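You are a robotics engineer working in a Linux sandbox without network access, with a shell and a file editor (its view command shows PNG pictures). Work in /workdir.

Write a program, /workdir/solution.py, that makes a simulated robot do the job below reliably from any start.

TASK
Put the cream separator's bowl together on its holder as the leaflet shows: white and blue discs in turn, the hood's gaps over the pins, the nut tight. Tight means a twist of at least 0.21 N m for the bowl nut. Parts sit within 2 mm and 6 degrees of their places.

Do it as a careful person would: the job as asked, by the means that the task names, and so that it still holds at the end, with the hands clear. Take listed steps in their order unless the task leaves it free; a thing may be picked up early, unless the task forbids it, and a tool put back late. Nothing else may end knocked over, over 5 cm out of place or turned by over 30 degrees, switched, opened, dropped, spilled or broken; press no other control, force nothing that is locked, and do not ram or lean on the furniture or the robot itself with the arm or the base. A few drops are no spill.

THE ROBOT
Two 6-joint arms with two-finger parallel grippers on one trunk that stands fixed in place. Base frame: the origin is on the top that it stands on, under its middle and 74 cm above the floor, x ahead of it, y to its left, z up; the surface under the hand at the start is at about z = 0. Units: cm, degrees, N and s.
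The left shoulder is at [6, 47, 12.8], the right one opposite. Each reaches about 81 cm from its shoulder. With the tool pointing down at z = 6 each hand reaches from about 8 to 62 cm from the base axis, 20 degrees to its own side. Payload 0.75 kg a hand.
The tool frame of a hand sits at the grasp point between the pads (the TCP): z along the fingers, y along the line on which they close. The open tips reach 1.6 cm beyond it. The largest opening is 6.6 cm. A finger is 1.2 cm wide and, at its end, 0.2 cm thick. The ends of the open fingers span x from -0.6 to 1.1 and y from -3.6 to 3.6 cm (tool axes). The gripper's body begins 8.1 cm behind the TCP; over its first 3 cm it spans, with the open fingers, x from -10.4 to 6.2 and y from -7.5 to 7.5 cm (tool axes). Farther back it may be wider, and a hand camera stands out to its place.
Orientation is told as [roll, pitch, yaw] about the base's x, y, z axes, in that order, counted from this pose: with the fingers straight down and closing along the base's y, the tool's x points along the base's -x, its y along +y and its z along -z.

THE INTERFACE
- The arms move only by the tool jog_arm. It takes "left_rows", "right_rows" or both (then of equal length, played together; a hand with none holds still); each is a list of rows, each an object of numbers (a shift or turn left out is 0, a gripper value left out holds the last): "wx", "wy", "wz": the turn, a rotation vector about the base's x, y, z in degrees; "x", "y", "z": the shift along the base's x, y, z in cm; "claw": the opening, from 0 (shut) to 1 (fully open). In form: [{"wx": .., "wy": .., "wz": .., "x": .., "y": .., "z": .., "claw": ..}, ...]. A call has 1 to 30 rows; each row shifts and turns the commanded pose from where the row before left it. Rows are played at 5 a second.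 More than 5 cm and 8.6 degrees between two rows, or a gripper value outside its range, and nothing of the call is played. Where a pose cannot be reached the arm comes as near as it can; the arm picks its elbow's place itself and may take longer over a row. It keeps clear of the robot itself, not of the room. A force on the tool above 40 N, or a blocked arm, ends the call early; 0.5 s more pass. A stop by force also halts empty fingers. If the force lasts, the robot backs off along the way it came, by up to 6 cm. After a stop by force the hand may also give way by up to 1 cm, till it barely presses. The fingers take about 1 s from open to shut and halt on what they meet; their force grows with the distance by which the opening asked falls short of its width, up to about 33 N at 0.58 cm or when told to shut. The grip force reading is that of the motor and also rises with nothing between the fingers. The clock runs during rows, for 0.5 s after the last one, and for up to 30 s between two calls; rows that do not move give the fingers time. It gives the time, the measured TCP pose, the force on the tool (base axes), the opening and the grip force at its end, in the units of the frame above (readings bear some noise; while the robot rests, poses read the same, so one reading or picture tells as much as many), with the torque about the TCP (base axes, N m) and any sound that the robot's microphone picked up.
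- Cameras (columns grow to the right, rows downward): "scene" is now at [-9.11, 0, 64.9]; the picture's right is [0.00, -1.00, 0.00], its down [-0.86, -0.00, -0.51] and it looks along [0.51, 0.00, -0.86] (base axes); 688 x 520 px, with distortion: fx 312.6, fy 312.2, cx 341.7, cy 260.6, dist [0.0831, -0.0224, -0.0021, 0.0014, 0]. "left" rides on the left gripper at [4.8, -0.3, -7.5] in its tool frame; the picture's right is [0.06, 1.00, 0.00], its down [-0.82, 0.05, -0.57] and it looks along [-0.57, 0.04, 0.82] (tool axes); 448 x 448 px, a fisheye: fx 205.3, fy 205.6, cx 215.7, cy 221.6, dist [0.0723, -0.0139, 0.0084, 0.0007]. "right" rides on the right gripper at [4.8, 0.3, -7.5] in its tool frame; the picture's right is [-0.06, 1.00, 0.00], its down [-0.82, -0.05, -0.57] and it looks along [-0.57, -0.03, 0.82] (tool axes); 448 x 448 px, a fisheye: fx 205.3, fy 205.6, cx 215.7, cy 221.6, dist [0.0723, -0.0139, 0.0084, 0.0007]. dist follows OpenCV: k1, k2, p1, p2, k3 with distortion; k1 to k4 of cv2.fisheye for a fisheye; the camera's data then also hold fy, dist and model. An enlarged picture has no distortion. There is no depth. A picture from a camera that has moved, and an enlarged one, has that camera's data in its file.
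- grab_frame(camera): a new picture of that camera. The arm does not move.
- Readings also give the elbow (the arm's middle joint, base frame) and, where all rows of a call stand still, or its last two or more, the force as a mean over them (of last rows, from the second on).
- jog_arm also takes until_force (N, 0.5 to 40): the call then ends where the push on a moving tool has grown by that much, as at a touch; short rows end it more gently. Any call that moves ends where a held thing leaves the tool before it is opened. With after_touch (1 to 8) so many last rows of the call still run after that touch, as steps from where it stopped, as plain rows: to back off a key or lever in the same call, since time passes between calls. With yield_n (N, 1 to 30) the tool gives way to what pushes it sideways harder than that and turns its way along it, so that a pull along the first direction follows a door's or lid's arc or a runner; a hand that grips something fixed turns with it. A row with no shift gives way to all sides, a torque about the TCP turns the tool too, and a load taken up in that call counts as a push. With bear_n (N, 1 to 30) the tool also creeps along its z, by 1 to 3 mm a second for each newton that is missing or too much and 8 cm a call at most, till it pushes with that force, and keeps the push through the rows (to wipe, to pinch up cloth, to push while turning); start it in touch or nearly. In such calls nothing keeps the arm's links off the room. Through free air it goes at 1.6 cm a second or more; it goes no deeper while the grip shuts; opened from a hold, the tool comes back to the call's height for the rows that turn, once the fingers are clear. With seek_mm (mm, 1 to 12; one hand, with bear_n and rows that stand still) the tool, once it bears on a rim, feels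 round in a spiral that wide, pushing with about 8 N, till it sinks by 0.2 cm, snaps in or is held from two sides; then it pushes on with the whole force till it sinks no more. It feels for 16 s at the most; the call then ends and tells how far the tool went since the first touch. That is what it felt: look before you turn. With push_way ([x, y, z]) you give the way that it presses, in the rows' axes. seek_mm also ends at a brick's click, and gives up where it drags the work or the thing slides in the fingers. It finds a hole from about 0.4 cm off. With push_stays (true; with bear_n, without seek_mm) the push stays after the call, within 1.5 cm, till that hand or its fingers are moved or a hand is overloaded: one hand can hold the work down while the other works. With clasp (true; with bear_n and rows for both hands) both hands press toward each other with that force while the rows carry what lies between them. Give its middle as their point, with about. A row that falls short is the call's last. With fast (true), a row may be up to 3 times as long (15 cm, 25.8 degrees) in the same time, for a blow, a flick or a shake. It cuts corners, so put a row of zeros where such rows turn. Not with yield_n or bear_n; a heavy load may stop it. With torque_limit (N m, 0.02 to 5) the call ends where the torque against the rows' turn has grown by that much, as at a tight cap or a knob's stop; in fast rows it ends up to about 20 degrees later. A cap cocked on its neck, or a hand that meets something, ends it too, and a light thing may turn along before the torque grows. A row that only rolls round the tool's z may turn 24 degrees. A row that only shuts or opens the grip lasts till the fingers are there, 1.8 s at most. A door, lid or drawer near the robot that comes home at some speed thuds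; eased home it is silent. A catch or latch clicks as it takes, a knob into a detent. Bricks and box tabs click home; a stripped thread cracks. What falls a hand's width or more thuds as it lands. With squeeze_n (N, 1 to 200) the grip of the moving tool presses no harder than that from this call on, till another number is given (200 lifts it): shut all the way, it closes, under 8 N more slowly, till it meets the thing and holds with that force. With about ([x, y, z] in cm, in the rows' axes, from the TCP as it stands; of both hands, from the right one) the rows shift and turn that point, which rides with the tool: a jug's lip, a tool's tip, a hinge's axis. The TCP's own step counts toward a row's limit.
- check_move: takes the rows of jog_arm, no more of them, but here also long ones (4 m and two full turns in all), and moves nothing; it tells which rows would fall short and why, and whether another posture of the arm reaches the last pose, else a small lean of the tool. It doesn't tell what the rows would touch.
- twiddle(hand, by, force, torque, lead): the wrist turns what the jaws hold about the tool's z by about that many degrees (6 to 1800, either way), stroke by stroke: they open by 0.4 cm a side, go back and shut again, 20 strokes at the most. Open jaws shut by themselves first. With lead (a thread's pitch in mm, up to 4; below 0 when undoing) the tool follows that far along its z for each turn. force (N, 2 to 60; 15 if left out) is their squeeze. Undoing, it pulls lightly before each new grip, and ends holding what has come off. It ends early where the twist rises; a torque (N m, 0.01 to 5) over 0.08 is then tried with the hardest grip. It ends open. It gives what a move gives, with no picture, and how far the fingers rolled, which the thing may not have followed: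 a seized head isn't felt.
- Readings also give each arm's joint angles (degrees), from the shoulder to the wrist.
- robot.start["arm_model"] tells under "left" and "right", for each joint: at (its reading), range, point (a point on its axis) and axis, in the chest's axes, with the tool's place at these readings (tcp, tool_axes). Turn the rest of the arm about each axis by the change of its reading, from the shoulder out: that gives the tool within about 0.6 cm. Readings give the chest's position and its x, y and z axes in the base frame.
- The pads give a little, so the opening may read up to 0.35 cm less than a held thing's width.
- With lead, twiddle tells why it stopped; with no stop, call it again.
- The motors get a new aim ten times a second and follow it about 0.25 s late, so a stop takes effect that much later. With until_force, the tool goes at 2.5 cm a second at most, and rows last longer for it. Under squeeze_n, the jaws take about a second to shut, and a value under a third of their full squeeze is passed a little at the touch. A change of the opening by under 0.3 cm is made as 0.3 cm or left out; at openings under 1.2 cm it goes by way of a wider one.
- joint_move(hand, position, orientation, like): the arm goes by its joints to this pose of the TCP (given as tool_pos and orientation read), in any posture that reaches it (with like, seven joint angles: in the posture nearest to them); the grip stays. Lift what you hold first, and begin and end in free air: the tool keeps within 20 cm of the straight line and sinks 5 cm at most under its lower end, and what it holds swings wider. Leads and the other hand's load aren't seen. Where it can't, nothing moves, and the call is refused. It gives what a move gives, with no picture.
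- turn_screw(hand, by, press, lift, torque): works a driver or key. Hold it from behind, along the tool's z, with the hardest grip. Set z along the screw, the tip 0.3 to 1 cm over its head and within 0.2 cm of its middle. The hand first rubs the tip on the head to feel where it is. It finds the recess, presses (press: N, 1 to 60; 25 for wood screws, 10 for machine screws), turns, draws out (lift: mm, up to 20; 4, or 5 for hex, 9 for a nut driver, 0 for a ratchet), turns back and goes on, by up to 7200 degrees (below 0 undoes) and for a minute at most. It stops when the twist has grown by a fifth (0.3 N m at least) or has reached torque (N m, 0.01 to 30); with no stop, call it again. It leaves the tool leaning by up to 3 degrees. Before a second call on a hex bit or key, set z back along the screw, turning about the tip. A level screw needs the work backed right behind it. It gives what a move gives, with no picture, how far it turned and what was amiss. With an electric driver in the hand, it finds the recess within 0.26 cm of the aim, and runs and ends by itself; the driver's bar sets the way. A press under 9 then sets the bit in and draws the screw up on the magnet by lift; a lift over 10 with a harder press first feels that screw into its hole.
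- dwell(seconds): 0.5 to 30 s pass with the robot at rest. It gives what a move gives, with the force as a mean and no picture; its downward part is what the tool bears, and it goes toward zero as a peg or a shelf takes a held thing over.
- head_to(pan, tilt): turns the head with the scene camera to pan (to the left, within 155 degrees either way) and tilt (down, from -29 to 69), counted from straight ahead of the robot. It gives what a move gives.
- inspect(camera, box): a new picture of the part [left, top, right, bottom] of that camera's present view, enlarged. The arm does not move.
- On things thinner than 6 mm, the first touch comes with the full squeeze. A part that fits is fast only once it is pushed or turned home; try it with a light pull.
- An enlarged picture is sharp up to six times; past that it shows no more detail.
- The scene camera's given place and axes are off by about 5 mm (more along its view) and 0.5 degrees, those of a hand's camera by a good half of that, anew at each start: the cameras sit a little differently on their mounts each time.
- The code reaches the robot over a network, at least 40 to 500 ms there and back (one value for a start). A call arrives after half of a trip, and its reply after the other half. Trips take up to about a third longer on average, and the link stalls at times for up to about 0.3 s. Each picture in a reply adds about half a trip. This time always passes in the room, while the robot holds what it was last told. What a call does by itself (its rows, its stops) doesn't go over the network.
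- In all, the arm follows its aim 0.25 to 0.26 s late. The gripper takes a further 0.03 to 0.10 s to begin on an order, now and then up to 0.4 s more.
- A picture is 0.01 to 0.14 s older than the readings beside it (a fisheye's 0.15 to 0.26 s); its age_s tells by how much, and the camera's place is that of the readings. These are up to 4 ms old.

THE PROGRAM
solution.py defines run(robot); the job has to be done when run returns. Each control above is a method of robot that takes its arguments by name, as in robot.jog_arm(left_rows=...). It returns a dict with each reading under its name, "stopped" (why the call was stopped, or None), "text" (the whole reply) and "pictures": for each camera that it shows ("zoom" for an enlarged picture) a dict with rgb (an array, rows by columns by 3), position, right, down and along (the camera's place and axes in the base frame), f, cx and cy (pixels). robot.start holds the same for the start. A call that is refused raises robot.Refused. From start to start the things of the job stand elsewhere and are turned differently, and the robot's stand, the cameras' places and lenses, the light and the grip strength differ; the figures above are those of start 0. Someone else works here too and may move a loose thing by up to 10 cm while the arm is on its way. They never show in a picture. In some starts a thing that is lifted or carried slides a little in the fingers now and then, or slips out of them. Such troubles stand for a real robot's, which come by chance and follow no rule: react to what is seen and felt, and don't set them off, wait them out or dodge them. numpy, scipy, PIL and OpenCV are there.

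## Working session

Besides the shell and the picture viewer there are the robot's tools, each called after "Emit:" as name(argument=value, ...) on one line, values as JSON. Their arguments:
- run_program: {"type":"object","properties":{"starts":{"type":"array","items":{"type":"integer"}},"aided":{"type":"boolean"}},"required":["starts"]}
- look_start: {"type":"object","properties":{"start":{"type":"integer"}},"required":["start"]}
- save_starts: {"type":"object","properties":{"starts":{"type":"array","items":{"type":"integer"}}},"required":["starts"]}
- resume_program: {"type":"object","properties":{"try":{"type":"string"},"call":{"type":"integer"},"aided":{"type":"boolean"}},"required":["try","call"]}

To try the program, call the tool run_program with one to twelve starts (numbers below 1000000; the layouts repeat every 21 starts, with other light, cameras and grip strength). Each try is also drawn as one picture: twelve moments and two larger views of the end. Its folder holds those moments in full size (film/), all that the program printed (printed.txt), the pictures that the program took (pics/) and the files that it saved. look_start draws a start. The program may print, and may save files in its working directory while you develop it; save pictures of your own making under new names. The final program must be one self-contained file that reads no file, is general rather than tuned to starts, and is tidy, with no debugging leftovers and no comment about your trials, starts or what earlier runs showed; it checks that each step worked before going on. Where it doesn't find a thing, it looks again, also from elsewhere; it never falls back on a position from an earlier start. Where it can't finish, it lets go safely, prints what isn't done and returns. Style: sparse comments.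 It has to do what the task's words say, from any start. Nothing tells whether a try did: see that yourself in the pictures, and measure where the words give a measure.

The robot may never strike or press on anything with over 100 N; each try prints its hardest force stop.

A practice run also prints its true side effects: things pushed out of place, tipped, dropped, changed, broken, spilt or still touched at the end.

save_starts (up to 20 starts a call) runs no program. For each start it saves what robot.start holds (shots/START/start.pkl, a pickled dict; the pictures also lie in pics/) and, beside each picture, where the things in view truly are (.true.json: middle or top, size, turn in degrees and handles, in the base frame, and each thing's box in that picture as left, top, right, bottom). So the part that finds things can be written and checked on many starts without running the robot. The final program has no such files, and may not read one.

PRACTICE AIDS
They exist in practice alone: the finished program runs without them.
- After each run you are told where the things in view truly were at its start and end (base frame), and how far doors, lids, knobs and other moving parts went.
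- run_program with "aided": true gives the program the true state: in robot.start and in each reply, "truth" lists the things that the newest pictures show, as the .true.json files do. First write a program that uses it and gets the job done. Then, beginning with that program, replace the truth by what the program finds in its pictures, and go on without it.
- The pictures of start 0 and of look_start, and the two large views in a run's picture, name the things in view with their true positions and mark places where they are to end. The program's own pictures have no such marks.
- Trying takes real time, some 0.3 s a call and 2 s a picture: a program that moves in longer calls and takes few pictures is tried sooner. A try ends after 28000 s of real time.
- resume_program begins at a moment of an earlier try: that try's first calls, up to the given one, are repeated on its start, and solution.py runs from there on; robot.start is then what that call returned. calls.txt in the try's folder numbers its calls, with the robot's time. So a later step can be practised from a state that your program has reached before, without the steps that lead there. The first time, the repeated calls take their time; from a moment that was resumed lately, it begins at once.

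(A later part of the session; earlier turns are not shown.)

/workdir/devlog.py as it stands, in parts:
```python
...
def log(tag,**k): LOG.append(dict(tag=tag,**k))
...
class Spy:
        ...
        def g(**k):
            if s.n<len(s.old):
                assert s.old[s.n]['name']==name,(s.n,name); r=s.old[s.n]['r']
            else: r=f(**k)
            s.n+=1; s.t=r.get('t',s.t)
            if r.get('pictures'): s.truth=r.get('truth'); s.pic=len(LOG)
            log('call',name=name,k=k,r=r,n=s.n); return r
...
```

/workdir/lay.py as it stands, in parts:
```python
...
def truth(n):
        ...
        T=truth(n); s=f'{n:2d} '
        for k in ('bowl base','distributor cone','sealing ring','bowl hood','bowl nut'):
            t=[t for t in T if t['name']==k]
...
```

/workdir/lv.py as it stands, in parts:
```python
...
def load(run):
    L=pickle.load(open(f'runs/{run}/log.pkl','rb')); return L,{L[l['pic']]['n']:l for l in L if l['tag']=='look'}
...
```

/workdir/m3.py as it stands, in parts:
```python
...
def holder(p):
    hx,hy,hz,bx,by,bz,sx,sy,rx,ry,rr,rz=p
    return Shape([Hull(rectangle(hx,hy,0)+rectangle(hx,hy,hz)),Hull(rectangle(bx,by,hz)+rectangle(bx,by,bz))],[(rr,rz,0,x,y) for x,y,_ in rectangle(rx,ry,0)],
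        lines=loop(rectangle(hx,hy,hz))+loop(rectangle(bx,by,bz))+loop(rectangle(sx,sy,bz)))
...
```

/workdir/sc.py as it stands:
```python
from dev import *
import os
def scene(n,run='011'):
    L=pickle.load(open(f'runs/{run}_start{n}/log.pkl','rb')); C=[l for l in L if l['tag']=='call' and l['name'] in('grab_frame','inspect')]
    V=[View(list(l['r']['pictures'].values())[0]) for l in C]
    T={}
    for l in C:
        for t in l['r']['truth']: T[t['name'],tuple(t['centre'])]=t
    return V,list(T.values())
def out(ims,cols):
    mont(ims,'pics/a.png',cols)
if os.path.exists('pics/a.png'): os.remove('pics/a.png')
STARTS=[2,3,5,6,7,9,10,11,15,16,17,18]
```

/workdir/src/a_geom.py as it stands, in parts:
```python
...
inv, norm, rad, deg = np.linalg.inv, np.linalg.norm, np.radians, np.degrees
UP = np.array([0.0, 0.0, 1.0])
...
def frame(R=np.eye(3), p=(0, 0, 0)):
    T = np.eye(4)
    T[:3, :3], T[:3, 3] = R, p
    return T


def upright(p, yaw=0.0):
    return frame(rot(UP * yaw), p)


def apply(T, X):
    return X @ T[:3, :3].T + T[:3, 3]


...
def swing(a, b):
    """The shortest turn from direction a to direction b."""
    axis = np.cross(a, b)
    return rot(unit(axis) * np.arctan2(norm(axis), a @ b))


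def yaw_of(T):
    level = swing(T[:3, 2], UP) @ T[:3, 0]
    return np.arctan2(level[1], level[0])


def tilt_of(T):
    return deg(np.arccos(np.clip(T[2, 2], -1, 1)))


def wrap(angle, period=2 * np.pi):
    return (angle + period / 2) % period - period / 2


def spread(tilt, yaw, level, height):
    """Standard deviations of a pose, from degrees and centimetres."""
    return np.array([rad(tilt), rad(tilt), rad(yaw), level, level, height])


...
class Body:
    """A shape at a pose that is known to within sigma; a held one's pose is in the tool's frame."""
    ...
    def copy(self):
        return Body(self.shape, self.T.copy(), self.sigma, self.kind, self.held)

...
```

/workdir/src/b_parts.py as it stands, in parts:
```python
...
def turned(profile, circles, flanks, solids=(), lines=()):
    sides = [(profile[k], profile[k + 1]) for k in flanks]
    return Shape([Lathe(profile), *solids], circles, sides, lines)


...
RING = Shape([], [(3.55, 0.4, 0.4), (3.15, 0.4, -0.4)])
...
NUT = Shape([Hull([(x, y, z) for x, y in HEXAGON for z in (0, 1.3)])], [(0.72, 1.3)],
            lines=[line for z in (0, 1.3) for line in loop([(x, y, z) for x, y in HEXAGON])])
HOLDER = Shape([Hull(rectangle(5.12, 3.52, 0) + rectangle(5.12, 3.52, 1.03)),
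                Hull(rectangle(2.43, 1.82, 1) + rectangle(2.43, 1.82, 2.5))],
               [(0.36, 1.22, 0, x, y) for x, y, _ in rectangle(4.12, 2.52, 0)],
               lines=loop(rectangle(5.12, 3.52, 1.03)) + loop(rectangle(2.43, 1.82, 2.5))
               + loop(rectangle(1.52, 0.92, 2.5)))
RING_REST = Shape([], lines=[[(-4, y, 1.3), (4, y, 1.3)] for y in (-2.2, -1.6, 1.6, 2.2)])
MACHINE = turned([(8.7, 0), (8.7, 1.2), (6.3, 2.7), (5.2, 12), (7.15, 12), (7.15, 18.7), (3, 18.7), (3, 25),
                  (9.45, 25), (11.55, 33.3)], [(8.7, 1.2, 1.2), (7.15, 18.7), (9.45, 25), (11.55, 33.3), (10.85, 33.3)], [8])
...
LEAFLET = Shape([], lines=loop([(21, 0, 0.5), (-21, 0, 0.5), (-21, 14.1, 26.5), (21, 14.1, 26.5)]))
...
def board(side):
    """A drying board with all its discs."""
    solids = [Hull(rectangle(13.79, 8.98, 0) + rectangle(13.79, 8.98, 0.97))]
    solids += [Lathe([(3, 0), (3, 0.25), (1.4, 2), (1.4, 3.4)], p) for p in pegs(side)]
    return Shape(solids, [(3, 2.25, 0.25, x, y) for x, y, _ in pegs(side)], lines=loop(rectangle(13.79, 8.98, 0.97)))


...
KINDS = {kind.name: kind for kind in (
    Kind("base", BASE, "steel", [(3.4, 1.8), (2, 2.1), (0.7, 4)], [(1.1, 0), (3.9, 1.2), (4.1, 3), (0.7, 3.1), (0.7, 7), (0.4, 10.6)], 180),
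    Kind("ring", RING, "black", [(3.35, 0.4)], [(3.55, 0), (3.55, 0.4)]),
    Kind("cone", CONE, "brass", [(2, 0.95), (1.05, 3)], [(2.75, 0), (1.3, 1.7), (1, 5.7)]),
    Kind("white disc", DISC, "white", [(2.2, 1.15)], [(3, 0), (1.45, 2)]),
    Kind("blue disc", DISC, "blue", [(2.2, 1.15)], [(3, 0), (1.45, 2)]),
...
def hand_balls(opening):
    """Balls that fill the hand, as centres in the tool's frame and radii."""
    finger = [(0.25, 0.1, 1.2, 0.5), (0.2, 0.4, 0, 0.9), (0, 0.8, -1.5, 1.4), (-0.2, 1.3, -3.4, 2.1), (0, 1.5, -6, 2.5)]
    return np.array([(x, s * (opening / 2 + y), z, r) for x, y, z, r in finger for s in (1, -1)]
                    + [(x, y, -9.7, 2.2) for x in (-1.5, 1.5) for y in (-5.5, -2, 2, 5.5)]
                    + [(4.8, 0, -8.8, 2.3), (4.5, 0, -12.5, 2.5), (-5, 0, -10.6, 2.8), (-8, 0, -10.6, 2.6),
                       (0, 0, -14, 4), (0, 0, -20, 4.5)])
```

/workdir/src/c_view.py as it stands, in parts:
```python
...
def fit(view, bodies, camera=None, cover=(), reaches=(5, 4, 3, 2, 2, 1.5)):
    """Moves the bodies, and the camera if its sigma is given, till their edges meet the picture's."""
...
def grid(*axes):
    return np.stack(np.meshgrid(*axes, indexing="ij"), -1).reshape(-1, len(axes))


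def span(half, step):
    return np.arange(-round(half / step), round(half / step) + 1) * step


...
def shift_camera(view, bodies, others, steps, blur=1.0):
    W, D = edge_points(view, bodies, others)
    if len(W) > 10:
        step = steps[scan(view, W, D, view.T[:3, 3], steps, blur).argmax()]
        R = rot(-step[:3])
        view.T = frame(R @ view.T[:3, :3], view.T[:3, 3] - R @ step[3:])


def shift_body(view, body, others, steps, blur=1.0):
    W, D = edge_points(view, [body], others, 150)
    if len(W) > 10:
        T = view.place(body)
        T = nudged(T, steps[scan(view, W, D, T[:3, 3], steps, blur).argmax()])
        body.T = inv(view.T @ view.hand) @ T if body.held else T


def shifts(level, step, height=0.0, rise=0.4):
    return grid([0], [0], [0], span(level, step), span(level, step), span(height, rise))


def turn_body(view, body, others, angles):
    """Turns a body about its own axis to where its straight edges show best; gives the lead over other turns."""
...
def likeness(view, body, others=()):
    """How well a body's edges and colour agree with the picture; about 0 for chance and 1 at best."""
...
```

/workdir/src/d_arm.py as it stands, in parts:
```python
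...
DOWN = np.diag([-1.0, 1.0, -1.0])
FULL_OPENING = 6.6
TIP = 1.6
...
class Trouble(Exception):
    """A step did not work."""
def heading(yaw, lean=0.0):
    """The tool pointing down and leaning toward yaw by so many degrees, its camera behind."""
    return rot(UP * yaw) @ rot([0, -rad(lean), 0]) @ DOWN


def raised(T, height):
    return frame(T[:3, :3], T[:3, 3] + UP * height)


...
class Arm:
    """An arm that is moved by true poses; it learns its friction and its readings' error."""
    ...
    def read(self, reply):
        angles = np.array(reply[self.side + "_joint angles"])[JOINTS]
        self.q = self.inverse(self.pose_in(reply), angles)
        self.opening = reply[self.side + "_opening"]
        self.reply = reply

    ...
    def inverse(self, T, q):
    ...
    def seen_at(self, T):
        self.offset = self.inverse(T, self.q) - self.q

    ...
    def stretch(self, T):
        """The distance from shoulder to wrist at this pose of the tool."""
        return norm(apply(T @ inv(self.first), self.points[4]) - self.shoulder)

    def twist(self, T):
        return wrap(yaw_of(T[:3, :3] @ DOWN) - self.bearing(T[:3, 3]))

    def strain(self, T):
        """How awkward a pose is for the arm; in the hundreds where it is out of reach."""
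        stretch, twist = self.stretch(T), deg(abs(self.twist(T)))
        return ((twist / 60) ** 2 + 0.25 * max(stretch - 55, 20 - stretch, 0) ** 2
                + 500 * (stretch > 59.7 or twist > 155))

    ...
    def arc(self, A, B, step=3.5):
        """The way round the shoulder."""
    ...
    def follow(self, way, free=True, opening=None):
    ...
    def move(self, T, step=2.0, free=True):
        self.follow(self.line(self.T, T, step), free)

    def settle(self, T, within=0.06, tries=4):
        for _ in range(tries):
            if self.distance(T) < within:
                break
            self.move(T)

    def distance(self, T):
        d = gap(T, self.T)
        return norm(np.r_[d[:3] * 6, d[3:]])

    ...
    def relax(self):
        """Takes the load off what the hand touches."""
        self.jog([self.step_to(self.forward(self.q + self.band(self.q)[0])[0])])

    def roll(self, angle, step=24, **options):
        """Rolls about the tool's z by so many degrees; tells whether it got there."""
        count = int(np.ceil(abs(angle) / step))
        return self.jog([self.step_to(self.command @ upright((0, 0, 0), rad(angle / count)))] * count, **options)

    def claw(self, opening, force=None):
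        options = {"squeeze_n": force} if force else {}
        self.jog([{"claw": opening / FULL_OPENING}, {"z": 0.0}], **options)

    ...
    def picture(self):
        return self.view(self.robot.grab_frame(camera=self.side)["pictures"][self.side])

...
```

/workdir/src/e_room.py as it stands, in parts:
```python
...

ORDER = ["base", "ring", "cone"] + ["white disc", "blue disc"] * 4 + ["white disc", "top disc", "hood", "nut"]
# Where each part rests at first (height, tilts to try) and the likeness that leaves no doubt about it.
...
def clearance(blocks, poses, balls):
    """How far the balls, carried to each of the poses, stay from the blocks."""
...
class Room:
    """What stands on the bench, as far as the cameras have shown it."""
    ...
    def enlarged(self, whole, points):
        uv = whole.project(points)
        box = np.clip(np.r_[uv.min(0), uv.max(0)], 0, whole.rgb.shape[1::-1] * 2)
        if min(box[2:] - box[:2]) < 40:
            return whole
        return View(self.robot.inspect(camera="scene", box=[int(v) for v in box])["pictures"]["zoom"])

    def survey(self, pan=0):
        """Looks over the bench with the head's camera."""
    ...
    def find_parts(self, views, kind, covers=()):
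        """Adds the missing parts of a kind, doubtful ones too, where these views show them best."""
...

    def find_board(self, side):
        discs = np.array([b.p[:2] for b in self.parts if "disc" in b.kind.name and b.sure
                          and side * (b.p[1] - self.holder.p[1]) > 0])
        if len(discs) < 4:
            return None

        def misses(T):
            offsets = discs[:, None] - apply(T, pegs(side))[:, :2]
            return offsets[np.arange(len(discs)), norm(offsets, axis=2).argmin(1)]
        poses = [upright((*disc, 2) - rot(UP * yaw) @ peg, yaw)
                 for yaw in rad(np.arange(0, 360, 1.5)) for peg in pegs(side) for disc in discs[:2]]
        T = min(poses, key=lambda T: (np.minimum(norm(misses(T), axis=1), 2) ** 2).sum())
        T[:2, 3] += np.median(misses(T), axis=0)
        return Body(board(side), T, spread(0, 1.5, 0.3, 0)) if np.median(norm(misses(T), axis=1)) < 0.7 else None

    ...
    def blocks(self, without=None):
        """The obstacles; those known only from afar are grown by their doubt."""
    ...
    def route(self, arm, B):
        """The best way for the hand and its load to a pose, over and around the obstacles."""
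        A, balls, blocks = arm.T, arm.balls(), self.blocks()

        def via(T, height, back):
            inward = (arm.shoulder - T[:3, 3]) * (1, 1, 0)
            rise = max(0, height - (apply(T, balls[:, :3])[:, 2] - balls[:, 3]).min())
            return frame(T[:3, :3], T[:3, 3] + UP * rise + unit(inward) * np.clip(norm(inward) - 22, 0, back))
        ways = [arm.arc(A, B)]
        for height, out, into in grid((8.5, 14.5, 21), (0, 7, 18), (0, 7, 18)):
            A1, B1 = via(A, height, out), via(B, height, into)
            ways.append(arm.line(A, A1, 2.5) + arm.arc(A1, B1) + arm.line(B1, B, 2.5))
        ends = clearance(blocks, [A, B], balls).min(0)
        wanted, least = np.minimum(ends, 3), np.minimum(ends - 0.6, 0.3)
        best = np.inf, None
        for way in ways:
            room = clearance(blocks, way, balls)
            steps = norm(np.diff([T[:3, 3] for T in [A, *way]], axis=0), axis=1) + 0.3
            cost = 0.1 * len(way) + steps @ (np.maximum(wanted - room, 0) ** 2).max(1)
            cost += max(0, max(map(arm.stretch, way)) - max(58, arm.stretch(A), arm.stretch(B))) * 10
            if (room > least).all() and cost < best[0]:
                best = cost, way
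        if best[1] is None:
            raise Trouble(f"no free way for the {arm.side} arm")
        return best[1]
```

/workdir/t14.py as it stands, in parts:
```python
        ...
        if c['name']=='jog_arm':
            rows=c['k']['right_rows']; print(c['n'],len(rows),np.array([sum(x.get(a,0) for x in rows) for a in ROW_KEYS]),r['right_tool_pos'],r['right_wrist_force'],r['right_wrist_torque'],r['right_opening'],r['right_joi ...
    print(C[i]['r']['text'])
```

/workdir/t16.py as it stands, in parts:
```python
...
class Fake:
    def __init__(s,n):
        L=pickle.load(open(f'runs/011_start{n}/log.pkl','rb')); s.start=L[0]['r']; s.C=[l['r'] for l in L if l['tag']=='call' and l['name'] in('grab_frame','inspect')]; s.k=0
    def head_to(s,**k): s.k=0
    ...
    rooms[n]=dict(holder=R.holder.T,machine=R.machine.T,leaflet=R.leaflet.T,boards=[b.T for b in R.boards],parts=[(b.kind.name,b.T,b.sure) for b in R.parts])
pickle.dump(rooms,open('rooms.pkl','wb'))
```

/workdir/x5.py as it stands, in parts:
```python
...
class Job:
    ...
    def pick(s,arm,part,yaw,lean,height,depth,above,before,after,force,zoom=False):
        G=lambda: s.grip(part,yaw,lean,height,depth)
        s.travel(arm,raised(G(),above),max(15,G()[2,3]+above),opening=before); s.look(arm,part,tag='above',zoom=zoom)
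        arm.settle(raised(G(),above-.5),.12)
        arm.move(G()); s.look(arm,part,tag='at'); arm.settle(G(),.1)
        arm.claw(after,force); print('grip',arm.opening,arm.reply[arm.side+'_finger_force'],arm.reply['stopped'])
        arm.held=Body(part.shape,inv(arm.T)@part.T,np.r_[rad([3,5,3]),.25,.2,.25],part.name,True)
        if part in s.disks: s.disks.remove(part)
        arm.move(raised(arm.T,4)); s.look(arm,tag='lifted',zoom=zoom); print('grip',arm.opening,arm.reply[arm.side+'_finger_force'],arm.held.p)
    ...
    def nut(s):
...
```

```bash
cd /workdir && export OMP_NUM_THREADS=1 && cat > src/f_job.py <<'EOF'


# --------------------------------------------------------------------- job

class Grip:
    """How a part is held and set down.

    The pads meet it at a height on its axis, depth behind the tips, and show its width.
    Its foot is lined up at each of the stops, and let go at end over its seat.
    """

    def __init__(self, height, depth, lean, opening, force, width, stops, end, shut=0.0):
        self.height, self.depth, self.lean, self.opening, self.shut = height, depth, lean, opening, shut
        self.force, self.width, self.stops, self.end = force, width, stops, end

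    def pose(self, T, yaw, lean):
        R = swing(UP, T[:3, 2]) @ heading(yaw, lean)
        return frame(R, apply(T, UP * self.height) - R @ (min(lean / 60, 0.24), 0, TIP - self.depth))


SPINDLE_TOP = 12.0
BY_RIM = Grip(0.12, 0.5, 20, 6.6, 12, 5.9, [12.4], 0.6)
GRIPS = {"base": Grip(5, 0.1, 15, 3.5, 25, 1.3, [3.2], -0.4),
         "ring": Grip(0.2, 0.25, 0, 4.4, 8, 5.3, [12.8, 4.7], 0.35, shut=6.0),
         "cone": Grip(3.6, 0.1, 20, 4.5, 15, 2.0, [12.4], 0.0),
         "white disc": BY_RIM, "blue disc": BY_RIM,
         "top disc": Grip(2.5, 0.1, 20, 5, 15, 2.77, [12.4], 0.3),
         "hood": Grip(6.15, 0.1, 20, 5.5, 25, 3.62, [12.4, 5.8], -0.5),
         "nut": Grip(0.45, 0.1, 0, 4.8, 20, 2.97, [12.5], -0.5)}
# The height of each part's foot in the bowl; the nut's before and after it is turned.
SEATS = [1.4, 3.2, 3.5] + [3.6 + 0.34 * k for k in range(9)] + [6.7, 3.6, 11.65]
NUT_HOME = 10.8
KEYED = ("base", "hood")


class Job:
    def __init__(self, robot):
        self.arms = [Arm(robot, side) for side in ("left", "right")]
        self.room = Room(robot, self.arms)
        self.arm = self.arms[0]

    # Getting about.

    @staticmethod
    def home(arm, bearing=None):
        bearing = rad(20) * np.sign(arm.shoulder[1]) if bearing is None else bearing
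        return frame(heading(bearing), (*(arm.shoulder[:2] + 24 * np.array([np.cos(bearing), np.sin(bearing)])), 24))

    def withdraw(self, arm):
        """Parks an arm before anything is known of the room: straight back first, then aside."""
        back = self.home(arm, arm.bearing(arm.T[:3, 3]))
        arm.follow(arm.arc(arm.T, back) + arm.arc(back, self.home(arm)))

    def park(self, arm):
        if arm.distance(self.home(arm)) > 5:
            arm.offset = arm.usual_offset
            arm.follow(self.room.route(arm, self.home(arm)))

    def travel(self, arm, T, opening=None):
        if arm is not self.arm:
            self.park(self.arm)
        self.arm, arm.offset = arm, arm.usual_offset
        arm.follow(self.room.route(arm, T), opening=opening)
        if arm.distance(T) > 4:
            raise Trouble(f"the {arm.side} arm fell short of its aim")

    def rise(self, arm):
        """Lifts the hand and its load straight up till they are clear of what they stood in."""
        balls, T = arm.balls(), arm.T
        low = (apply(T, balls[:, :3])[:, 2] - balls[:, 3]).min()
        clear = SPINDLE_TOP + 0.8 if norm((T[:3, 3] - self.room.holder.p)[:2]) < 8 else min(low + 4, 11)
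        if clear > low + 0.3:
            arm.move(raised(T, clear - low))

    # Looking.

    def calibrate(self, arm):
        """Learns how far the arm's readings are off, from a look at the holder and the boards."""
        room = self.room
        for lean, height in ((20, 14), (12, 17), (28, 16)):
            self.travel(arm, frame(heading(arm.bearing(room.holder.p), lean), room.holder.p + UP * height))
            view, cover = arm.picture(), [arm.cover()]
            marks = [Body(HOLDER, room.holder.T, spread(0, 1, 0, 0))] + [b.copy() for b in room.boards]
            turns = grid(*[span(rad(8), rad(0.6))] * 2, span(rad(6), rad(2)), [0], [0], [0])
            shift_camera(view, marks, marks + cover, turns, 1.5)
            fit(view, marks, spread(3, 3, 2, 2), cover, (8, 6, 5, 4))
            shift_camera(view, marks, marks + cover, shifts(1, 0.1, 0.4))
            fit(view, marks, spread(1.5, 1.5, 1, 1), cover)
            if all(b.support > 0.6 for b in marks if b.seen > 30) and marks[0].seen > 30:
                arm.seen_at(view.T @ view.hand)
                arm.usual_offset = arm.offset
                room.holder.T, room.boards = marks[0].T, marks[1:]
                return
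        raise Trouble(f"the {arm.side} hand's camera does not make out the holder")

    def follow_part(self, view, part, others, reach):
        """Fits a loose part that lies within reach of where it is thought to be; gives its likeness."""
        if reach > 1:
            shift_body(view, part, others, shifts(reach, reach / 16, 1.2), 2.0)
        shift_body(view, part, others, shifts(min(reach, 0.8), 0.06, 0.4, 0.2))
        fit(view, [part], None, others)
        return likeness(view, part, others)

    def look_closer(self, arm, view, part, others, turn):
        """Fits a part in an enlarged picture, trying turns of up to so many degrees either way."""
        view = arm.enlarged(view, apply(view.place(part), part.kind.bulk))
        fit(view, [part], None, others, (6, 4))
        if part.kind.period:
            turn_body(view, part, others, span(min(rad(turn), part.kind.period / 2), rad(1)))
        fit(view, [part], None, others, (4, 3, 2, 2))
        return view

    def sight(self, arm, part, reach):
        """Looks at a loose part from the hand."""
        view, others = arm.picture(), [arm.cover(), *(b for b in self.room.parts + self.room.stack if b is not part)]
        others = [b for b in others if b.held or norm((b.p - part.p)[:2]) < 12]
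        part.sigma, before = spread(2, 3, 0.6, 0.5), part.p.copy()
        if self.follow_part(view, part, others, reach) < 0.4:
            self.room.forget(part, before)
            raise Trouble(f"the {part.kind.name} is not where it was seen")
        if reach > 1 and part.kind.period:
            self.look_closer(arm, view, part, others, 90)
        if reach > 1 and part.kind.shape is RING:
            rest = Body(RING_REST, upright(part.p - 1.3 * UP))
            turn_body(view, rest, others, rad(np.arange(0, 180, 2)))
            part.T = frame(swing(UP, part.T[:3, 2]) @ rest.T[:3, :3], part.p)

    def check_hold(self, arm, view, others, turn=0):
        """Finds how the held part sits in the fingers now."""
        held, grip = arm.held, GRIPS[arm.held.kind.name]
        if abs(arm.opening - grip.width) > 0.45:
            raise Trouble(f"the {held.kind.name} has left the fingers")
        others, slid = [arm.cover(), *others], held.copy()
        score = self.follow_part(view, held, others, 0.4)
        if score < 0.55:
            tool, T = view.T @ view.hand, view.place(slid)
            moves = grid(span(rad(16), rad(2)), span(1, 0.1), span(1, 0.1))
            turns, lever = moves[:, :1] * tool[:3, 1], T[:3, 3] - apply(tool, UP * TIP)
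            steps = np.c_[turns, Rotation.from_rotvec(turns).apply(lever) - lever + moves[:, 1:] @ tool[:3, ::2].T]
            shift_body(view, slid, others, steps)
            better = self.follow_part(view, slid, others, 0.2)
            if better > score:
                held.T, score = slid.T, better
        if score < 0.3:
            raise Trouble(f"the {held.kind.name} does not show in the fingers")
        if turn and held.kind.period:
            self.look_closer(arm, view, held, others, turn)

    def watch(self, arm, part=None, turn=0):
        """Looks at the bowl, corrects the arm's pose by it, and fits what is held or was just put on."""
        arm.offset = arm.usual_offset
        view, marks = arm.picture(), [b.copy() for b in (self.room.holder, *self.room.stack)]
        cover = [b for b in (arm.cover(), arm.held, part) if b]
        shift_camera(view, marks, marks + cover, shifts(0.8, 0.05, 0.3, 0.15), 0.7)
        fit(view, marks, spread(0.2, 0.2, 0.12, 0.08), cover, (3, 2, 2, 1.5))
        if sum(b.seen * (b.support - 0.4) for b in marks) <= 0:
            raise Trouble("the bowl does not look as it should")
        arm.seen_at(view.T @ view.hand)
        if arm.held:
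            self.check_hold(arm, view, marks, turn)
        if part:
            part.likeness = self.follow_part(view, part, marks + cover, 0.4)
            if turn:
                self.look_closer(arm, view, part, marks + cover, turn)

    def locate(self, kind):
        """A loose part of this kind; looks again, and from elsewhere, till one is surely seen."""
        room = self.room
        sweep = [(arm, bearing, radius) for radius in (26, 44) for bearing in (-25, 20, 65) for arm in self.arms]
        for place in (0, 25, -25, *sweep, None):
            parts = [b for b in room.parts if b.kind is kind and (b.sure or place is None)]
            if parts:
                return min(parts, key=lambda b: norm(b.p - self.arm.shoulder) + 2 * norm(b.p - room.holder.p)
                           + 99 * ((b.p - room.holder.p)[1] * self.arm.shoulder[1] < 0))
            if isinstance(place, int):
                self.park(self.arm)
                room.survey(place)
            elif place:
                arm, bearing = place[0], rad(place[1]) * -np.sign(place[0].shoulder[1])
                p = arm.shoulder[:2] + place[2] * np.array([np.cos(bearing), np.sin(bearing)])
                T = frame(heading(bearing, -10), (*p, 19))
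                if abs(p[1]) < 62 and clearance(room.blocks(), [T], arm.balls()).min() > 3:
                    self.travel(arm, T, FULL_OPENING)
                    room.find_parts([arm.picture()], kind, [arm.cover()])
        raise Trouble(f"no {kind.name} is to be seen")

    # Taking a part.

    def goal(self, kind, in_hand, z, yaw):
        """The tool's pose that has a part upright over the holder, with the hand turned about to yaw."""
        seat = upright((*self.room.holder.p[:2], z), yaw_of((self.room.stack or [self.room.holder])[0].T))
        turn = wrap(yaw - yaw_of((seat @ inv(in_hand))[:3, :3] @ DOWN))
        return seat @ upright((0, 0, 0), np.pi * round(turn / np.pi) if kind.name in KEYED else turn) @ inv(in_hand)

    @staticmethod
    def over(part, G, less=0.0):
        """The pose on the part's axis from which the open fingers come down to G."""
        grip = GRIPS[part.kind.name]
        height = max(part.kind.height + 1.5, 3.5, 5.6 - part.p[2]) - grip.height + grip.depth
        return frame(G[:3, :3], G[:3, 3] + part.T[:3, 2] * (height - less))

    def choose_grip(self, part):
        """The arm, yaw and lean that take a part with room to spare and can set it down, too."""
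        grip, kind = GRIPS[part.kind.name], part.kind
        yaws = rad(np.arange(0, 360, 10))
        if kind.shape in (NUT, RING):
            yaws = yaw_of(part.T) + rad(np.arange(90, 450, 60 if kind.shape is NUT else 180))
        options = []
        for arm, yaw, lean in ((a, y, grip.lean + more) for a in self.arms for y in yaws for more in (-10, 0, 10, 20)):
            G = grip.pose(part.T, yaw, lean)
            poses = G, self.over(part, G, 1.5), self.over(part, G)
            cost = max(map(arm.strain, poses)) + ((lean - grip.lean) / 8) ** 2 + (arm is not self.arm)
            if cost < 500:
                cost += arm.strain(self.goal(kind, inv(G) @ part.T, grip.stops[0] + 1, arm.bearing(self.room.holder.p)))
                options.append((cost - (arm.distance(poses[2]) < 3), poses, (arm, yaw, lean)))
        if options:
            room = clearance(self.room.blocks(part), [T for o in options for T in o[1]], hand_balls(grip.opening))
            lack = np.maximum(np.minimum(hand_balls(0)[:, 3], 2) - room, 0).reshape(len(options), -1).max(1)
            costs = np.array([o[0] for o in options]) + 6 * lack ** 2 + 500 * (room.reshape(len(options), -1).min(1) < -1)
            if costs.min() < 500:
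                return options[costs.argmin()][2]
        raise Trouble(f"the {kind.name} lies out of reach")

    def pick(self, part):
        kind, grip = part.kind, GRIPS[part.kind.name]
        for look in range(5):
            arm, yaw, lean = self.choose_grip(part)
            ready = self.over(part, grip.pose(part.T, yaw, lean))
            if look and arm.distance(ready) < 2:
                break
            self.travel(arm, ready, grip.opening)
            self.sight(arm, part, 2.5)
        else:
            raise Trouble(f"the hand does not come to rest over the {kind.name}")
        arm.settle(self.over(part, grip.pose(part.T, yaw, lean), 0.5), 0.12)
        arm.move(grip.pose(part.T, yaw, lean))
        self.sight(arm, part, 0.8)
        arm.settle(grip.pose(part.T, yaw, lean), 0.1, 3)
        arm.claw(grip.shut, grip.force)
        if abs(arm.opening - grip.width) > 0.45:
            raise Trouble(f"the fingers missed the {kind.name}")
        self.room.parts.remove(part)
        arm.held = Body(kind.shape, inv(arm.T) @ part.T, np.r_[rad([3, 5, 3]), 0.25, 0.2, 0.25], kind, True)
        arm.held.origin = part.T
        arm.move(raised(arm.T, 4))
        self.check_hold(arm, arm.picture(), [], 30)

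    # Putting it on.

    def aim(self, arm, z, turn=0.0):
        T = self.goal(arm.held.kind, arm.held.T, z, yaw_of(arm.T[:3, :3] @ DOWN))
        return upright(self.room.holder.p, turn) @ upright(-self.room.holder.p) @ T

    def align(self, arm, z, within):
        for look in range(5):
            self.watch(arm, turn=12 if look == 0 else 0)
            T = self.aim(arm, z)
            if arm.distance(T) < 1.5 * within:
                return
            arm.settle(T, within)
        if arm.distance(T) > 0.4:
            raise Trouble(f"the {arm.held.kind.name} does not come over the bowl's middle")

    def lower(self, arm, z, turn=0.0):
        """Lowers the held part toward a height; gives the height that its foot is then seen at."""
        T = self.aim(arm, z, turn)
        arm.move(T, np.clip(arm.distance(T) / 5, 0.4, 1.5), free=False)
        self.watch(arm)
        return (arm.T @ arm.held.T)[2, 3]

    def put_on(self, arm):
        room, kind = self.room, arm.held.kind
        grip, seat = GRIPS[kind.name], SEATS[len(room.stack)]
        self.travel(arm, self.goal(kind, arm.held.T, grip.stops[0] + 1, arm.bearing(room.holder.p)))
        for stop in grip.stops:
            if stop < grip.stops[0] and self.lower(arm, stop) > stop + 0.8:
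                raise Trouble(f"the {kind.name} sticks on the way down")
            self.align(arm, stop, 0.2 if kind.shape is RING and stop > SPINDLE_TOP else 0.07)
        for turn in (0, 4, -4):
            if self.lower(arm, seat + grip.end, rad(turn)) < seat + max(grip.end, 0) + 0.4:
                break
            arm.move(self.aim(arm, grip.stops[-1]), free=False)
            self.align(arm, grip.stops[-1], 0.07)
        else:
            raise Trouble(f"the {kind.name} does not go down to its seat")
        part = Body(kind.shape, upright((*room.holder.p[:2], seat), yaw_of(arm.T @ arm.held.T)), kind=kind)
        self.let_go(arm)
        self.check_seat(arm, part)

    def let_go(self, arm):
        opening, arm.held = GRIPS[arm.held.kind.name].opening, None
        arm.relax()
        arm.claw(opening)
        self.rise(arm)

    def check_seat(self, arm, part):
        """Takes a part into the bowl if it is seen in its seat, or else counts it as loose again."""
        seat, part.sigma = part.p.copy(), spread(2, 3, 0.15, 0.3)
        self.watch(arm, part, 0 if "disc" in part.kind.name else 10)
        if part.likeness < 0.35:
            raise Trouble(f"the {part.kind.name} does not show in the bowl")
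        if part.p[2] > seat[2] + 0.6 or norm((part.p - seat)[:2]) > 0.5 or tilt_of(part.T) > 7:
            part.sure = True
            self.room.parts.append(part)
            raise Trouble(f"the {part.kind.name} does not sit right")
        part.T, part.sigma = upright(seat, yaw_of(part.T)), spread(0.2, 0.5, 0.03, 0.02)
        self.room.stack.append(part)

    def recover(self):
        """Gets the hand clear after a step that went wrong."""
        arm = self.arm
        arm.relax()
        if arm.held:
            try:
                self.check_hold(arm, arm.picture(), [])
            except Trouble:
                return self.let_go(arm)
        elif arm.reply[arm.side + "_finger_force"] > 3 or arm.opening < 3:
            arm.claw(min(arm.opening + 2.5, FULL_OPENING))
        self.rise(arm)

    def attempt(self, step, *arguments):
        for tries_left in range(5, -1, -1):
            try:
                return step(*arguments)
            except Trouble as trouble:
                if not tries_left:
                    raise
                print(f"Trying again: {trouble}")
                self.recover()

    def add(self, kind):
        if not self.arm.held:
            self.pick(self.locate(kind))
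        self.put_on(self.arm)

    # The nut.

    def take_nut(self, arm, nut, force):
        """Brings the open fingers square to the nut's flats, and shuts them."""
        grip = GRIPS["nut"]
        for look in range(4):
            nut.sigma = spread(0.5, 4, 0.2, 0.2)
            self.watch(arm, nut, 30 if look == 0 else 0)
            if nut.likeness < 0.35:
                raise Trouble("the nut does not show on the spindle")
            yaw = yaw_of(arm.T[:3, :3] @ DOWN)
            G = grip.pose(upright(nut.p), yaw + wrap(yaw_of(nut.T) + np.pi / 2 - yaw, np.pi / 3), 0)
            if arm.distance(G) < 0.13:
                break
            if arm.T[2, 3] > G[2, 3] + 1.5:
                arm.settle(raised(G, 1.4), 0.15)
            arm.settle(G, 0.07, 3)
        arm.relax()
        arm.claw(0, force)
        if abs(arm.opening - grip.width) > 0.3:
            raise Trouble("the fingers missed the nut's flats")

    def tighten(self, nut):
        """Runs the nut down stroke by stroke, and pulls it tight with a margin over the wrist's friction."""
        grip, frictions, snug = GRIPS["nut"], [0.1], False
        arm = min(self.arms, key=lambda arm: arm.stretch(grip.pose(nut.T, 0, 0)))
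        yaw = arm.bearing(nut.p) + rad(120)
        yaw += wrap(yaw_of(nut.T) + np.pi / 2 - yaw, np.pi / 3)
        self.travel(arm, self.over(nut, grip.pose(nut.T, yaw, 0)), grip.opening)
        for _ in range(16):
            self.take_nut(arm, nut, 200 if snug else 15)
            start, tight = deg(arm.twist(arm.T)), False
            if snug:
                for _ in range(20):
                    arm.roll(3, 1)
                    tight = arm.reply[arm.side + "_wrist_torque"][2] > np.median(frictions) + 0.45
                    if tight or arm.opening > grip.width + 0.2:
                        break
                snug = arm.opening > grip.width + 0.2
            else:
                snug = not arm.roll(start + 160, 12, torque_limit=0.1)
                frictions += [] if snug else [abs(arm.reply[arm.side + "_wrist_torque"][2])]
            end = deg(arm.twist(arm.T))
            arm.relax()
            arm.claw(grip.opening)
            nut.T = upright((*self.room.holder.p[:2], max(NUT_HOME, nut.p[2] - 0.15 * (start - end) / 360)),
                            yaw_of(nut.T) - rad(start - end))
            if tight:
                break
            arm.roll(-60 * np.floor(((30 if snug else 150) - end) / 60))
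        else:
            raise Trouble("the nut does not come tight")
        self.rise(arm)
        self.watch(arm, nut, 10)
        if nut.likeness < 0.35 or nut.p[2] > NUT_HOME + 0.3:
            raise Trouble("the nut is tight but not down on the hood")

    def assemble(self):
        for arm in self.arms:
            self.withdraw(arm)
        for pan in (0, 25, -25):
            if not (self.room.holder and self.room.machine and self.room.leaflet and len(self.room.boards) == 2):
                self.room.survey(pan)
        if self.room.holder is None:
            raise Trouble("the holder is not to be seen")
        for arm in self.arms[::-1]:
            self.attempt(self.calibrate, arm)
        for name in ORDER:
            self.attempt(self.add, KINDS[name])
        self.attempt(self.tighten, self.room.stack.pop())
        self.park(self.arm)
EOF
python3 - <<'EOF'
p='/workdir/src/e_room.py'; s=open(p).read()
s=s.replace('''    def find_board(self, side):''','''    def forget(self, part, place):
        self.parts.remove(part)
        self.blanks.append((part.kind, place))

    def find_board(self, side):''')
s=s.replace("ways = [arm.arc(A, B)]\n","ways = [arm.arc(A, B)] if norm((A - B)[:3, 3]) < 6 else []\n")
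open(p,'w').write(s)
EOF
cat > t17.py <<'EOF'
from sc import *
import time,lay
exec(open('src/f_job.py').read())
rooms=pickle.load(open('rooms.pkl','rb'))
class Fake:
    def __init__(s,n): s.start=pickle.load(open(f'runs/011_start{n}/log.pkl','rb'))[0]['r']
def put(arm,T):
    b=arm.bearing(T[:3,3]); 
    for X in arm.arc(arm.T,T): arm.q=arm.inverse(X,arm.q)
for n in [int(a) for a in sys.argv[1:]] or STARTS:
    J=Job(Fake(n)); R=J.room; d=rooms[n]
    R.holder=Body(HOLDER,d['holder']); R.machine=Body(MACHINE,d['machine']); R.leaflet=Body(LEAFLET,d['leaflet']); R.boards=[Body(board(s),T) for s,T in zip((1,-1),d['boards'])]
    for k,T,sure in d['parts']:
        b=Body(KINDS[k].shape,T,kind=KINDS[k]); b.sure=True; R.parts.append(b)
        if k=='ring': b.T=upright(b.p,rad([t for t in lay.truth(n) if t['name']=='sealing ring'][0]['yaw']))
    for a in J.arms: put(a,J.home(a))
    print('start',n,R.holder.p); t0=time.time()
    for k,name in enumerate(ORDER):
        kind=KINDS[name]; part=J.locate(kind); g=GRIPS[name]
        try:
            arm,yaw,lean=J.choose_grip(part); G=g.pose(part.T,yaw,lean); O=J.over(part,G)
            if arm is not J.arm: R.route(J.arm,J.home(J.arm)); put(J.arm,J.home(J.arm)); J.arm=arm
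            arm.opening=g.opening
            w1=R.route(arm,O); c1=clearance(R.blocks(),w1,arm.balls()).min(); cg=clearance(R.blocks(part),[G,O],hand_balls(g.opening))[:,6:].min()
            put(arm,G); q=arm.q.copy(); R.parts.remove(part); arm.held=Body(kind.shape,inv(G)@part.T,kind=kind,held=True); put(arm,raised(G,4))
            P=J.goal(kind,arm.held.T,g.stops[0]+1,arm.bearing(R.holder.p)); w2=R.route(arm,P); c2=clearance(R.blocks(),w2,arm.balls()).min()
            put(arm,P); arm.held=None; R.stack.append(Body(kind.shape,upright((*R.holder.p[:2],SEATS[k])),kind=kind))
            if 'disc' not in name or min(c1,c2,cg)<.5 or lean!=20: print(f'  {name:10s} {part.p[:2]} {arm.side:5s} twist {deg(arm.twist(G)):.0f} lean {lean} str {arm.stretch(O):.1f} clear {cg:.1f} | place twist {deg(arm.twist(P)):.0f} str {arm.stretch(P):.1f} | ways {len(w1)} {c1:.1f} {len(w2)} {c2:.1f} {max(map(arm.stretch,w2)):.1f}')
        except Trouble as e: print('  ',name,e); break
    print('  %.0fs'%(time.time()-t0))
EOF
python3 t17.py
```

```text
start 2 [26.46 -5.07  0.  ]
  base       [15.09 28.73] left  twist 76 lean 15 str 22.8 clear 3.9 | place twist 48 str 55.3 | ways 20 1.7 27 3.0 55.3
  ring       [ 27.81 -51.83] right twist 14 lean 0 str 26.6 clear 4.4 | place twist 0 str 51.8 | ways 13 4.1 46 2.2 51.8
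  cone       [13.49  7.93] right twist -2 lean 20 str 50.6 clear 2.4 | place twist 0 str 46.5 | ways 20 1.7 22 2.3 55.0
  hood       [ 41.14 -25.18] right twist 18 lean 20 str 38.1 clear 7.7 | place twist -28 str 48.7 | ways 16 1.6 32 3.4 53.4
  nut        [ 42.84 -42.34] right twist 38 lean 20 str 34.4 clear 2.3 | place twist 0 str 45.0 | ways 32 2.3 32 1.3 45.0
  6s
start 3 [27.46  4.94  0.  ]
  base       [25.01 53.81] left  twist 10 lean 15 str 24.9 clear 5.2 | place twist 2 str 45.3 | ways 9 1.7 40 3.0 45.3
  ring       [ 21.19 -39.65] right twist -54 lean 10 str 20.6 clear 3.3 | place twist 0 str 57.2 | ways 18 3.4 43 2.2 57.2
  cone       [42.06 40.65] left  twist 0 lean 20 str 33.4 clear 6.2 | place twist 0 str 47.0 | ways 17 1.7 34 2.3 47.7
  hood       [ 37.95 -27.35] right twist -31 lean 20 str 39.0 clear 4.7 | place twist 11 str 56.2 | ways 22 1.5 38 3.3 56.2
   nut the nut lies out of reach
  7s
start 5 [26.09 -5.55  0.  ]
  base       [42.46 45.07] left  twist 3 lean 15 str 37.0 clear 8.0 | place twist -13 str 53.9 | ways 13 1.7 42 3.0 53.9
  ring       [ 28.38 -53.11] right twist 17 lean 0 str 27.3 clear 4.8 | place twist 0 str 51.3 | ways 13 3.6 45 2.2 51.3
  cone       [ 2.08 28.45] left  twist -59 lean 20 str 21.8 clear 4.4 | place twist 0 str 54.9 | ways 42 1.7 35 2.3 55.5
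  blue disc  [ 28.15 -17.28] right twist 7 lean 10 str 36.5 clear 2.0 | place twist 0 str 47.7 | ways 28 1.5 17 2.5 48.4
  hood       [ 44.96 -54.43] right twist -29 lean 20 str 37.6 clear 1.7 | place twist -58 str 50.5 | ways 35 1.5 45 1.8 50.5
  nut        [ 48.93 -22.26] right twist -8 lean 20 str 44.5 clear 1.5 | place twist 0 str 44.5 | ways 23 2.2 26 1.6 48.2
  7s
start 6 [ 21.95 -10.7    0.  ]
  base       [38.48 36.29] left  twist -32 lean 15 str 36.1 clear 8.3 | place twist 10 str 57.3 | ways 18 1.7 38 2.9 57.3
  ring       [ 24.04 -55.28] right twist 19 lean 0 str 24.5 clear 4.6 | place twist 0 str 45.6 | ways 13 3.9 45 2.2 45.6
  cone       [37.69 13.87] left  twist -4 lean 30 str 37.7 clear 3.9 | place twist 0 str 54.4 | ways 30 1.6 27 2.3 55.0
  hood       [ 43.36 -32.55] right twist 9 lean 20 str 37.1 clear 7.0 | place twist -18 str 42.6 | ways 18 1.6 26 2.6 43.5
  nut        [  3.48 -19.57] right twist 29 lean 0 str 31.1 clear 3.9 | place twist 0 str 45.7 | ways 23 4.2 25 1.6 46.3
  7s
start 7 [26.15 -0.36  0.  ]
  base       [23.   46.82] left  twist -31 lean 5 str 22.0 clear 2.4 | place twist -29 str 53.0 | ways 15 1.7 39 3.0 53.0
  ring       [ 27.42 -48.15] right twist -2 lean 0 str 25.8 clear 4.5 | place twist 0 str 55.6 | ways 14 3.9 47 2.2 55.6
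  cone       [43.32 28.01] left  twist -3 lean 20 str 37.7 clear 6.5 | place twist 0 str 50.7 | ways 23 1.7 30 2.3 51.3
  hood       [ 48.8  -41.58] right twist -7 lean 40 str 32.2 clear 1.0 | place twist 33 str 46.4 | ways 32 1.0 42 0.3 46.4
  nut        [ 47.83 -12.31] right twist 18 lean 0 str 56.2 clear 2.1 | place twist 0 str 55.6 | ways 19 4.2 25 1.6 56.1
  7s
start 9 [ 20.77 -10.41  -0.  ]
  base       [25.93 44.01] left  twist 19 lean 15 str 25.4 clear 5.8 | place twist 0 str 56.6 | ways 11 1.7 43 3.0 56.6
  ring       [ 29.85 -55.19] right twist 49 lean 0 str 29.0 clear 3.0 | place twist 0 str 45.4 | ways 17 3.4 43 2.2 45.4
  cone       [43.16 13.92] left  twist 2 lean 30 str 41.6 clear 4.7 | place twist 0 str 53.9 | ways 31 1.6 29 2.3 54.4
  hood       [ 32.25 -11.96] right twist 7 lean 20 str 40.2 clear 2.9 | place twist -15 str 42.4 | ways 13 1.6 26 3.4 50.5
  nut        [ 10.29 -60.12] right twist 14 lean -10 str 22.3 clear 3.2 | place twist 0 str 48.5 | ways 42 3.5 45 1.3 48.5
  7s
start 10 [26.    5.09 -0.  ]
  base       [16.55 55.74] left  twist 30 lean 5 str 24.2 clear 2.1 | place twist -22 str 48.2 | ways 14 1.7 47 2.9 48.2
  ring       [ 38.93 -37.65] right twist -37 lean 10 str 34.5 clear 3.7 | place twist 0 str 56.8 | ways 19 4.0 42 2.2 56.8
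  cone       [36.04 43.1 ] left  twist -3 lean 20 str 27.0 clear 6.1 | place twist 0 str 46.3 | ways 14 1.7 36 2.3 47.0
  hood       [ 45.54 -18.3 ] right twist -16 lean 20 str 45.3 clear 7.4 | place twist 12 str 55.8 | ways 18 1.6 27 2.6 56.5
  nut        [ 14.32 -33.21] right twist 64 lean 10 str 20.5 clear 2.4 | place twist 0 str 56.8 | ways 25 2.6 30 1.5 56.8
  7s
start 11 [21.21 -9.48  0.  ]
  base       [13.73 35.14] left  twist 120 lean 25 str 23.1 clear 1.2 | place twist 28 str 53.3 | ways 30 1.5 33 2.4 54.8
  ring       [ 18.66 -55.98] right twist 20 lean 0 str 21.1 clear 3.6 | place twist 0 str 46.3 | ways 14 3.8 49 2.2 46.3
  cone       [34.69 32.87] left  twist -4 lean 20 str 29.1 clear 6.7 | place twist 0 str 56.9 | ways 19 1.7 37 2.3 57.5
  hood       [ 31.02 -58.81] right twist 5 lean 20 str 26.5 clear 8.7 | place twist -9 str 43.0 | ways 32 1.5 45 3.3 43.7
  nut        [ 40.28 -53.83] right twist -83 lean -10 str 38.2 clear 0.7 | place twist 0 str 49.4 | ways 44 0.7 49 0.6 49.9
  7s
start 15 [25.26  4.85  0.  ]
  base       [25.54 58.85] left  twist 9 lean 15 str 27.0 clear 8.0 | place twist -16 str 44.7 | ways 9 1.7 43 3.0 44.7
  ring       [ 11.53 -32.38] right twist -79 lean 10 str 20.9 clear 2.5 | place twist 0 str 56.4 | ways 24 2.7 38 2.2 56.4
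  cone       [51.32 30.07] left  twist 1 lean 20 str 44.3 clear 4.2 | place twist 0 str 46.2 | ways 25 1.7 30 2.3 49.2
  blue disc  [34.11 -8.77] left  twist 33 lean 30 str 55.5 clear 1.8 | place twist 0 str 40.7 | ways 14 2.0 21 2.1 55.3
  hood       [ 41.59 -33.51] right twist -81 lean 20 str 40.9 clear 1.9 | place twist 25 str 55.9 | ways 35 1.6 54 1.6 55.9
  nut        [ 14.22 -19.57] right twist 25 lean 10 str 29.1 clear 3.0 | place twist -0 str 56.4 | ways 19 4.1 22 1.3 56.4
  7s
start 16 [21.56 -9.51 -0.  ]
  base       [31.39 37.07] left  twist -59 lean 15 str 32.1 clear 8.3 | place twist 21 str 56.4 | ways 24 1.7 37 3.0 56.4
  ring       [ 19.04 -55.75] right twist 56 lean 0 str 21.3 clear 3.0 | place twist 0 str 46.4 | ways 18 3.3 49 2.2 46.4
  cone       [38.49 10.56] left  twist -2 lean 20 str 44.3 clear 5.8 | place twist 0 str 57.0 | ways 32 1.7 26 2.3 57.6
  hood       [ 31.31 -46.48] right twist -9 lean 20 str 24.9 clear 7.8 | place twist 16 str 43.3 | ways 32 1.6 35 2.6 44.1
  nut        [ 44.44 -35.15] right twist -16 lean 0 str 42.7 clear 1.8 | place twist -0 str 46.5 | ways 24 3.3 28 1.6 47.1
  7s
start 17 [27.3  -0.13 -0.  ]
  base       [30.9  49.16] left  twist 25 lean 15 str 28.5 clear 8.3 | place twist -30 str 50.2 | ways 9 1.7 39 3.0 50.2
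  ring       [ 25.78 -48.05] right twist -22 lean 0 str 24.5 clear 4.3 | place twist 0 str 56.2 | ways 14 4.2 47 2.2 56.2
  cone       [45.3  34.39] left  twist -1 lean 20 str 36.7 clear 6.1 | place twist 0 str 50.9 | ways 20 1.7 33 2.3 51.5
  hood       [ 50.34 -32.13] right twist -49 lean 30 str 43.0 clear 2.4 | place twist 52 str 52.2 | ways 23 1.6 48 2.1 52.9
  nut        [ 37.56 -41.76] right twist 29 lean 0 str 35.0 clear 2.8 | place twist -0 str 56.2 | ways 30 2.8 35 1.5 56.2
  7s
start 18 [26.68 -4.28  0.  ]
  base       [47.02 40.68] left  twist 19 lean 15 str 41.7 clear 8.3 | place twist -18 str 53.1 | ways 16 1.7 35 3.0 53.1
  ring       [ 30.   -51.95] right twist 8 lean 0 str 28.4 clear 4.4 | place twist 0 str 52.5 | ways 13 4.1 46 2.2 52.5
  cone       [ 9.45 23.84] left  twist 2 lean 20 str 22.2 clear 6.8 | place twist 0 str 54.1 | ways 26 1.7 28 2.3 54.7
  hood       [ 51.49 -24.01] right twist 44 lean 20 str 48.8 clear 4.4 | place twist -37 str 49.9 | ways 19 1.6 29 2.6 53.8
  nut        [ 35.88 -61.1 ] right twist 15 lean 0 str 36.0 clear 3.8 | place twist 0 str 52.6 | ways 42 3.6 42 1.3 52.6
  7s
```

```bash
cd /workdir && du -sh runs/009_start0 runs/009_start0/* runs/013_start0/*; df -h . | tail -1; ls runs/009_start0/pics | head -8; ls runs/013_start0/pics | head -5; head -5 runs/009_start0/calls.txt; cat runs/009_start0/pics/$(ls runs/009_start0/pics | grep json | sed -n 5p) | head -c 900
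```

```text
126M	runs/009_start0
12K	runs/013_start0/calls.txt
3.1M	runs/013_start0/film
1.1M	runs/013_start0/film.png
102M	runs/013_start0/log.pkl
12M	runs/013_start0/pics
12K	runs/013_start0/printed.txt
44K	runs/013_start0/solution.py
/dev/vda        252G  2.6G   79G   4% /
000_left.json
000_left.png
000_right.json
000_right.png
000_scene.json
000_scene.png
006_left.json
006_left.png
500_zoom.json
500_zoom.png
504_right.json
504_right.png
507_right.json
1 6.9 s jog_arm
2 8.2 s jog_arm
3 13.7 s jog_arm
4 14.0 s grab_frame
5 21.2 s jog_arm
{"position": [23.21, -11.22, 19.44], "right": [-0.8716, 0.4898, 0.0226], "down": [0.2964, 0.4897, 0.8199], "along": [0.3905, 0.7213, -0.572], "f": 205.3, "cx": 215.7, "cy": 221.6, "fy": 205.6, "dist": [0.0723, -0.0139, 0.0084, 0.0007], "model": "fisheye", "age_s": 0.211}
```

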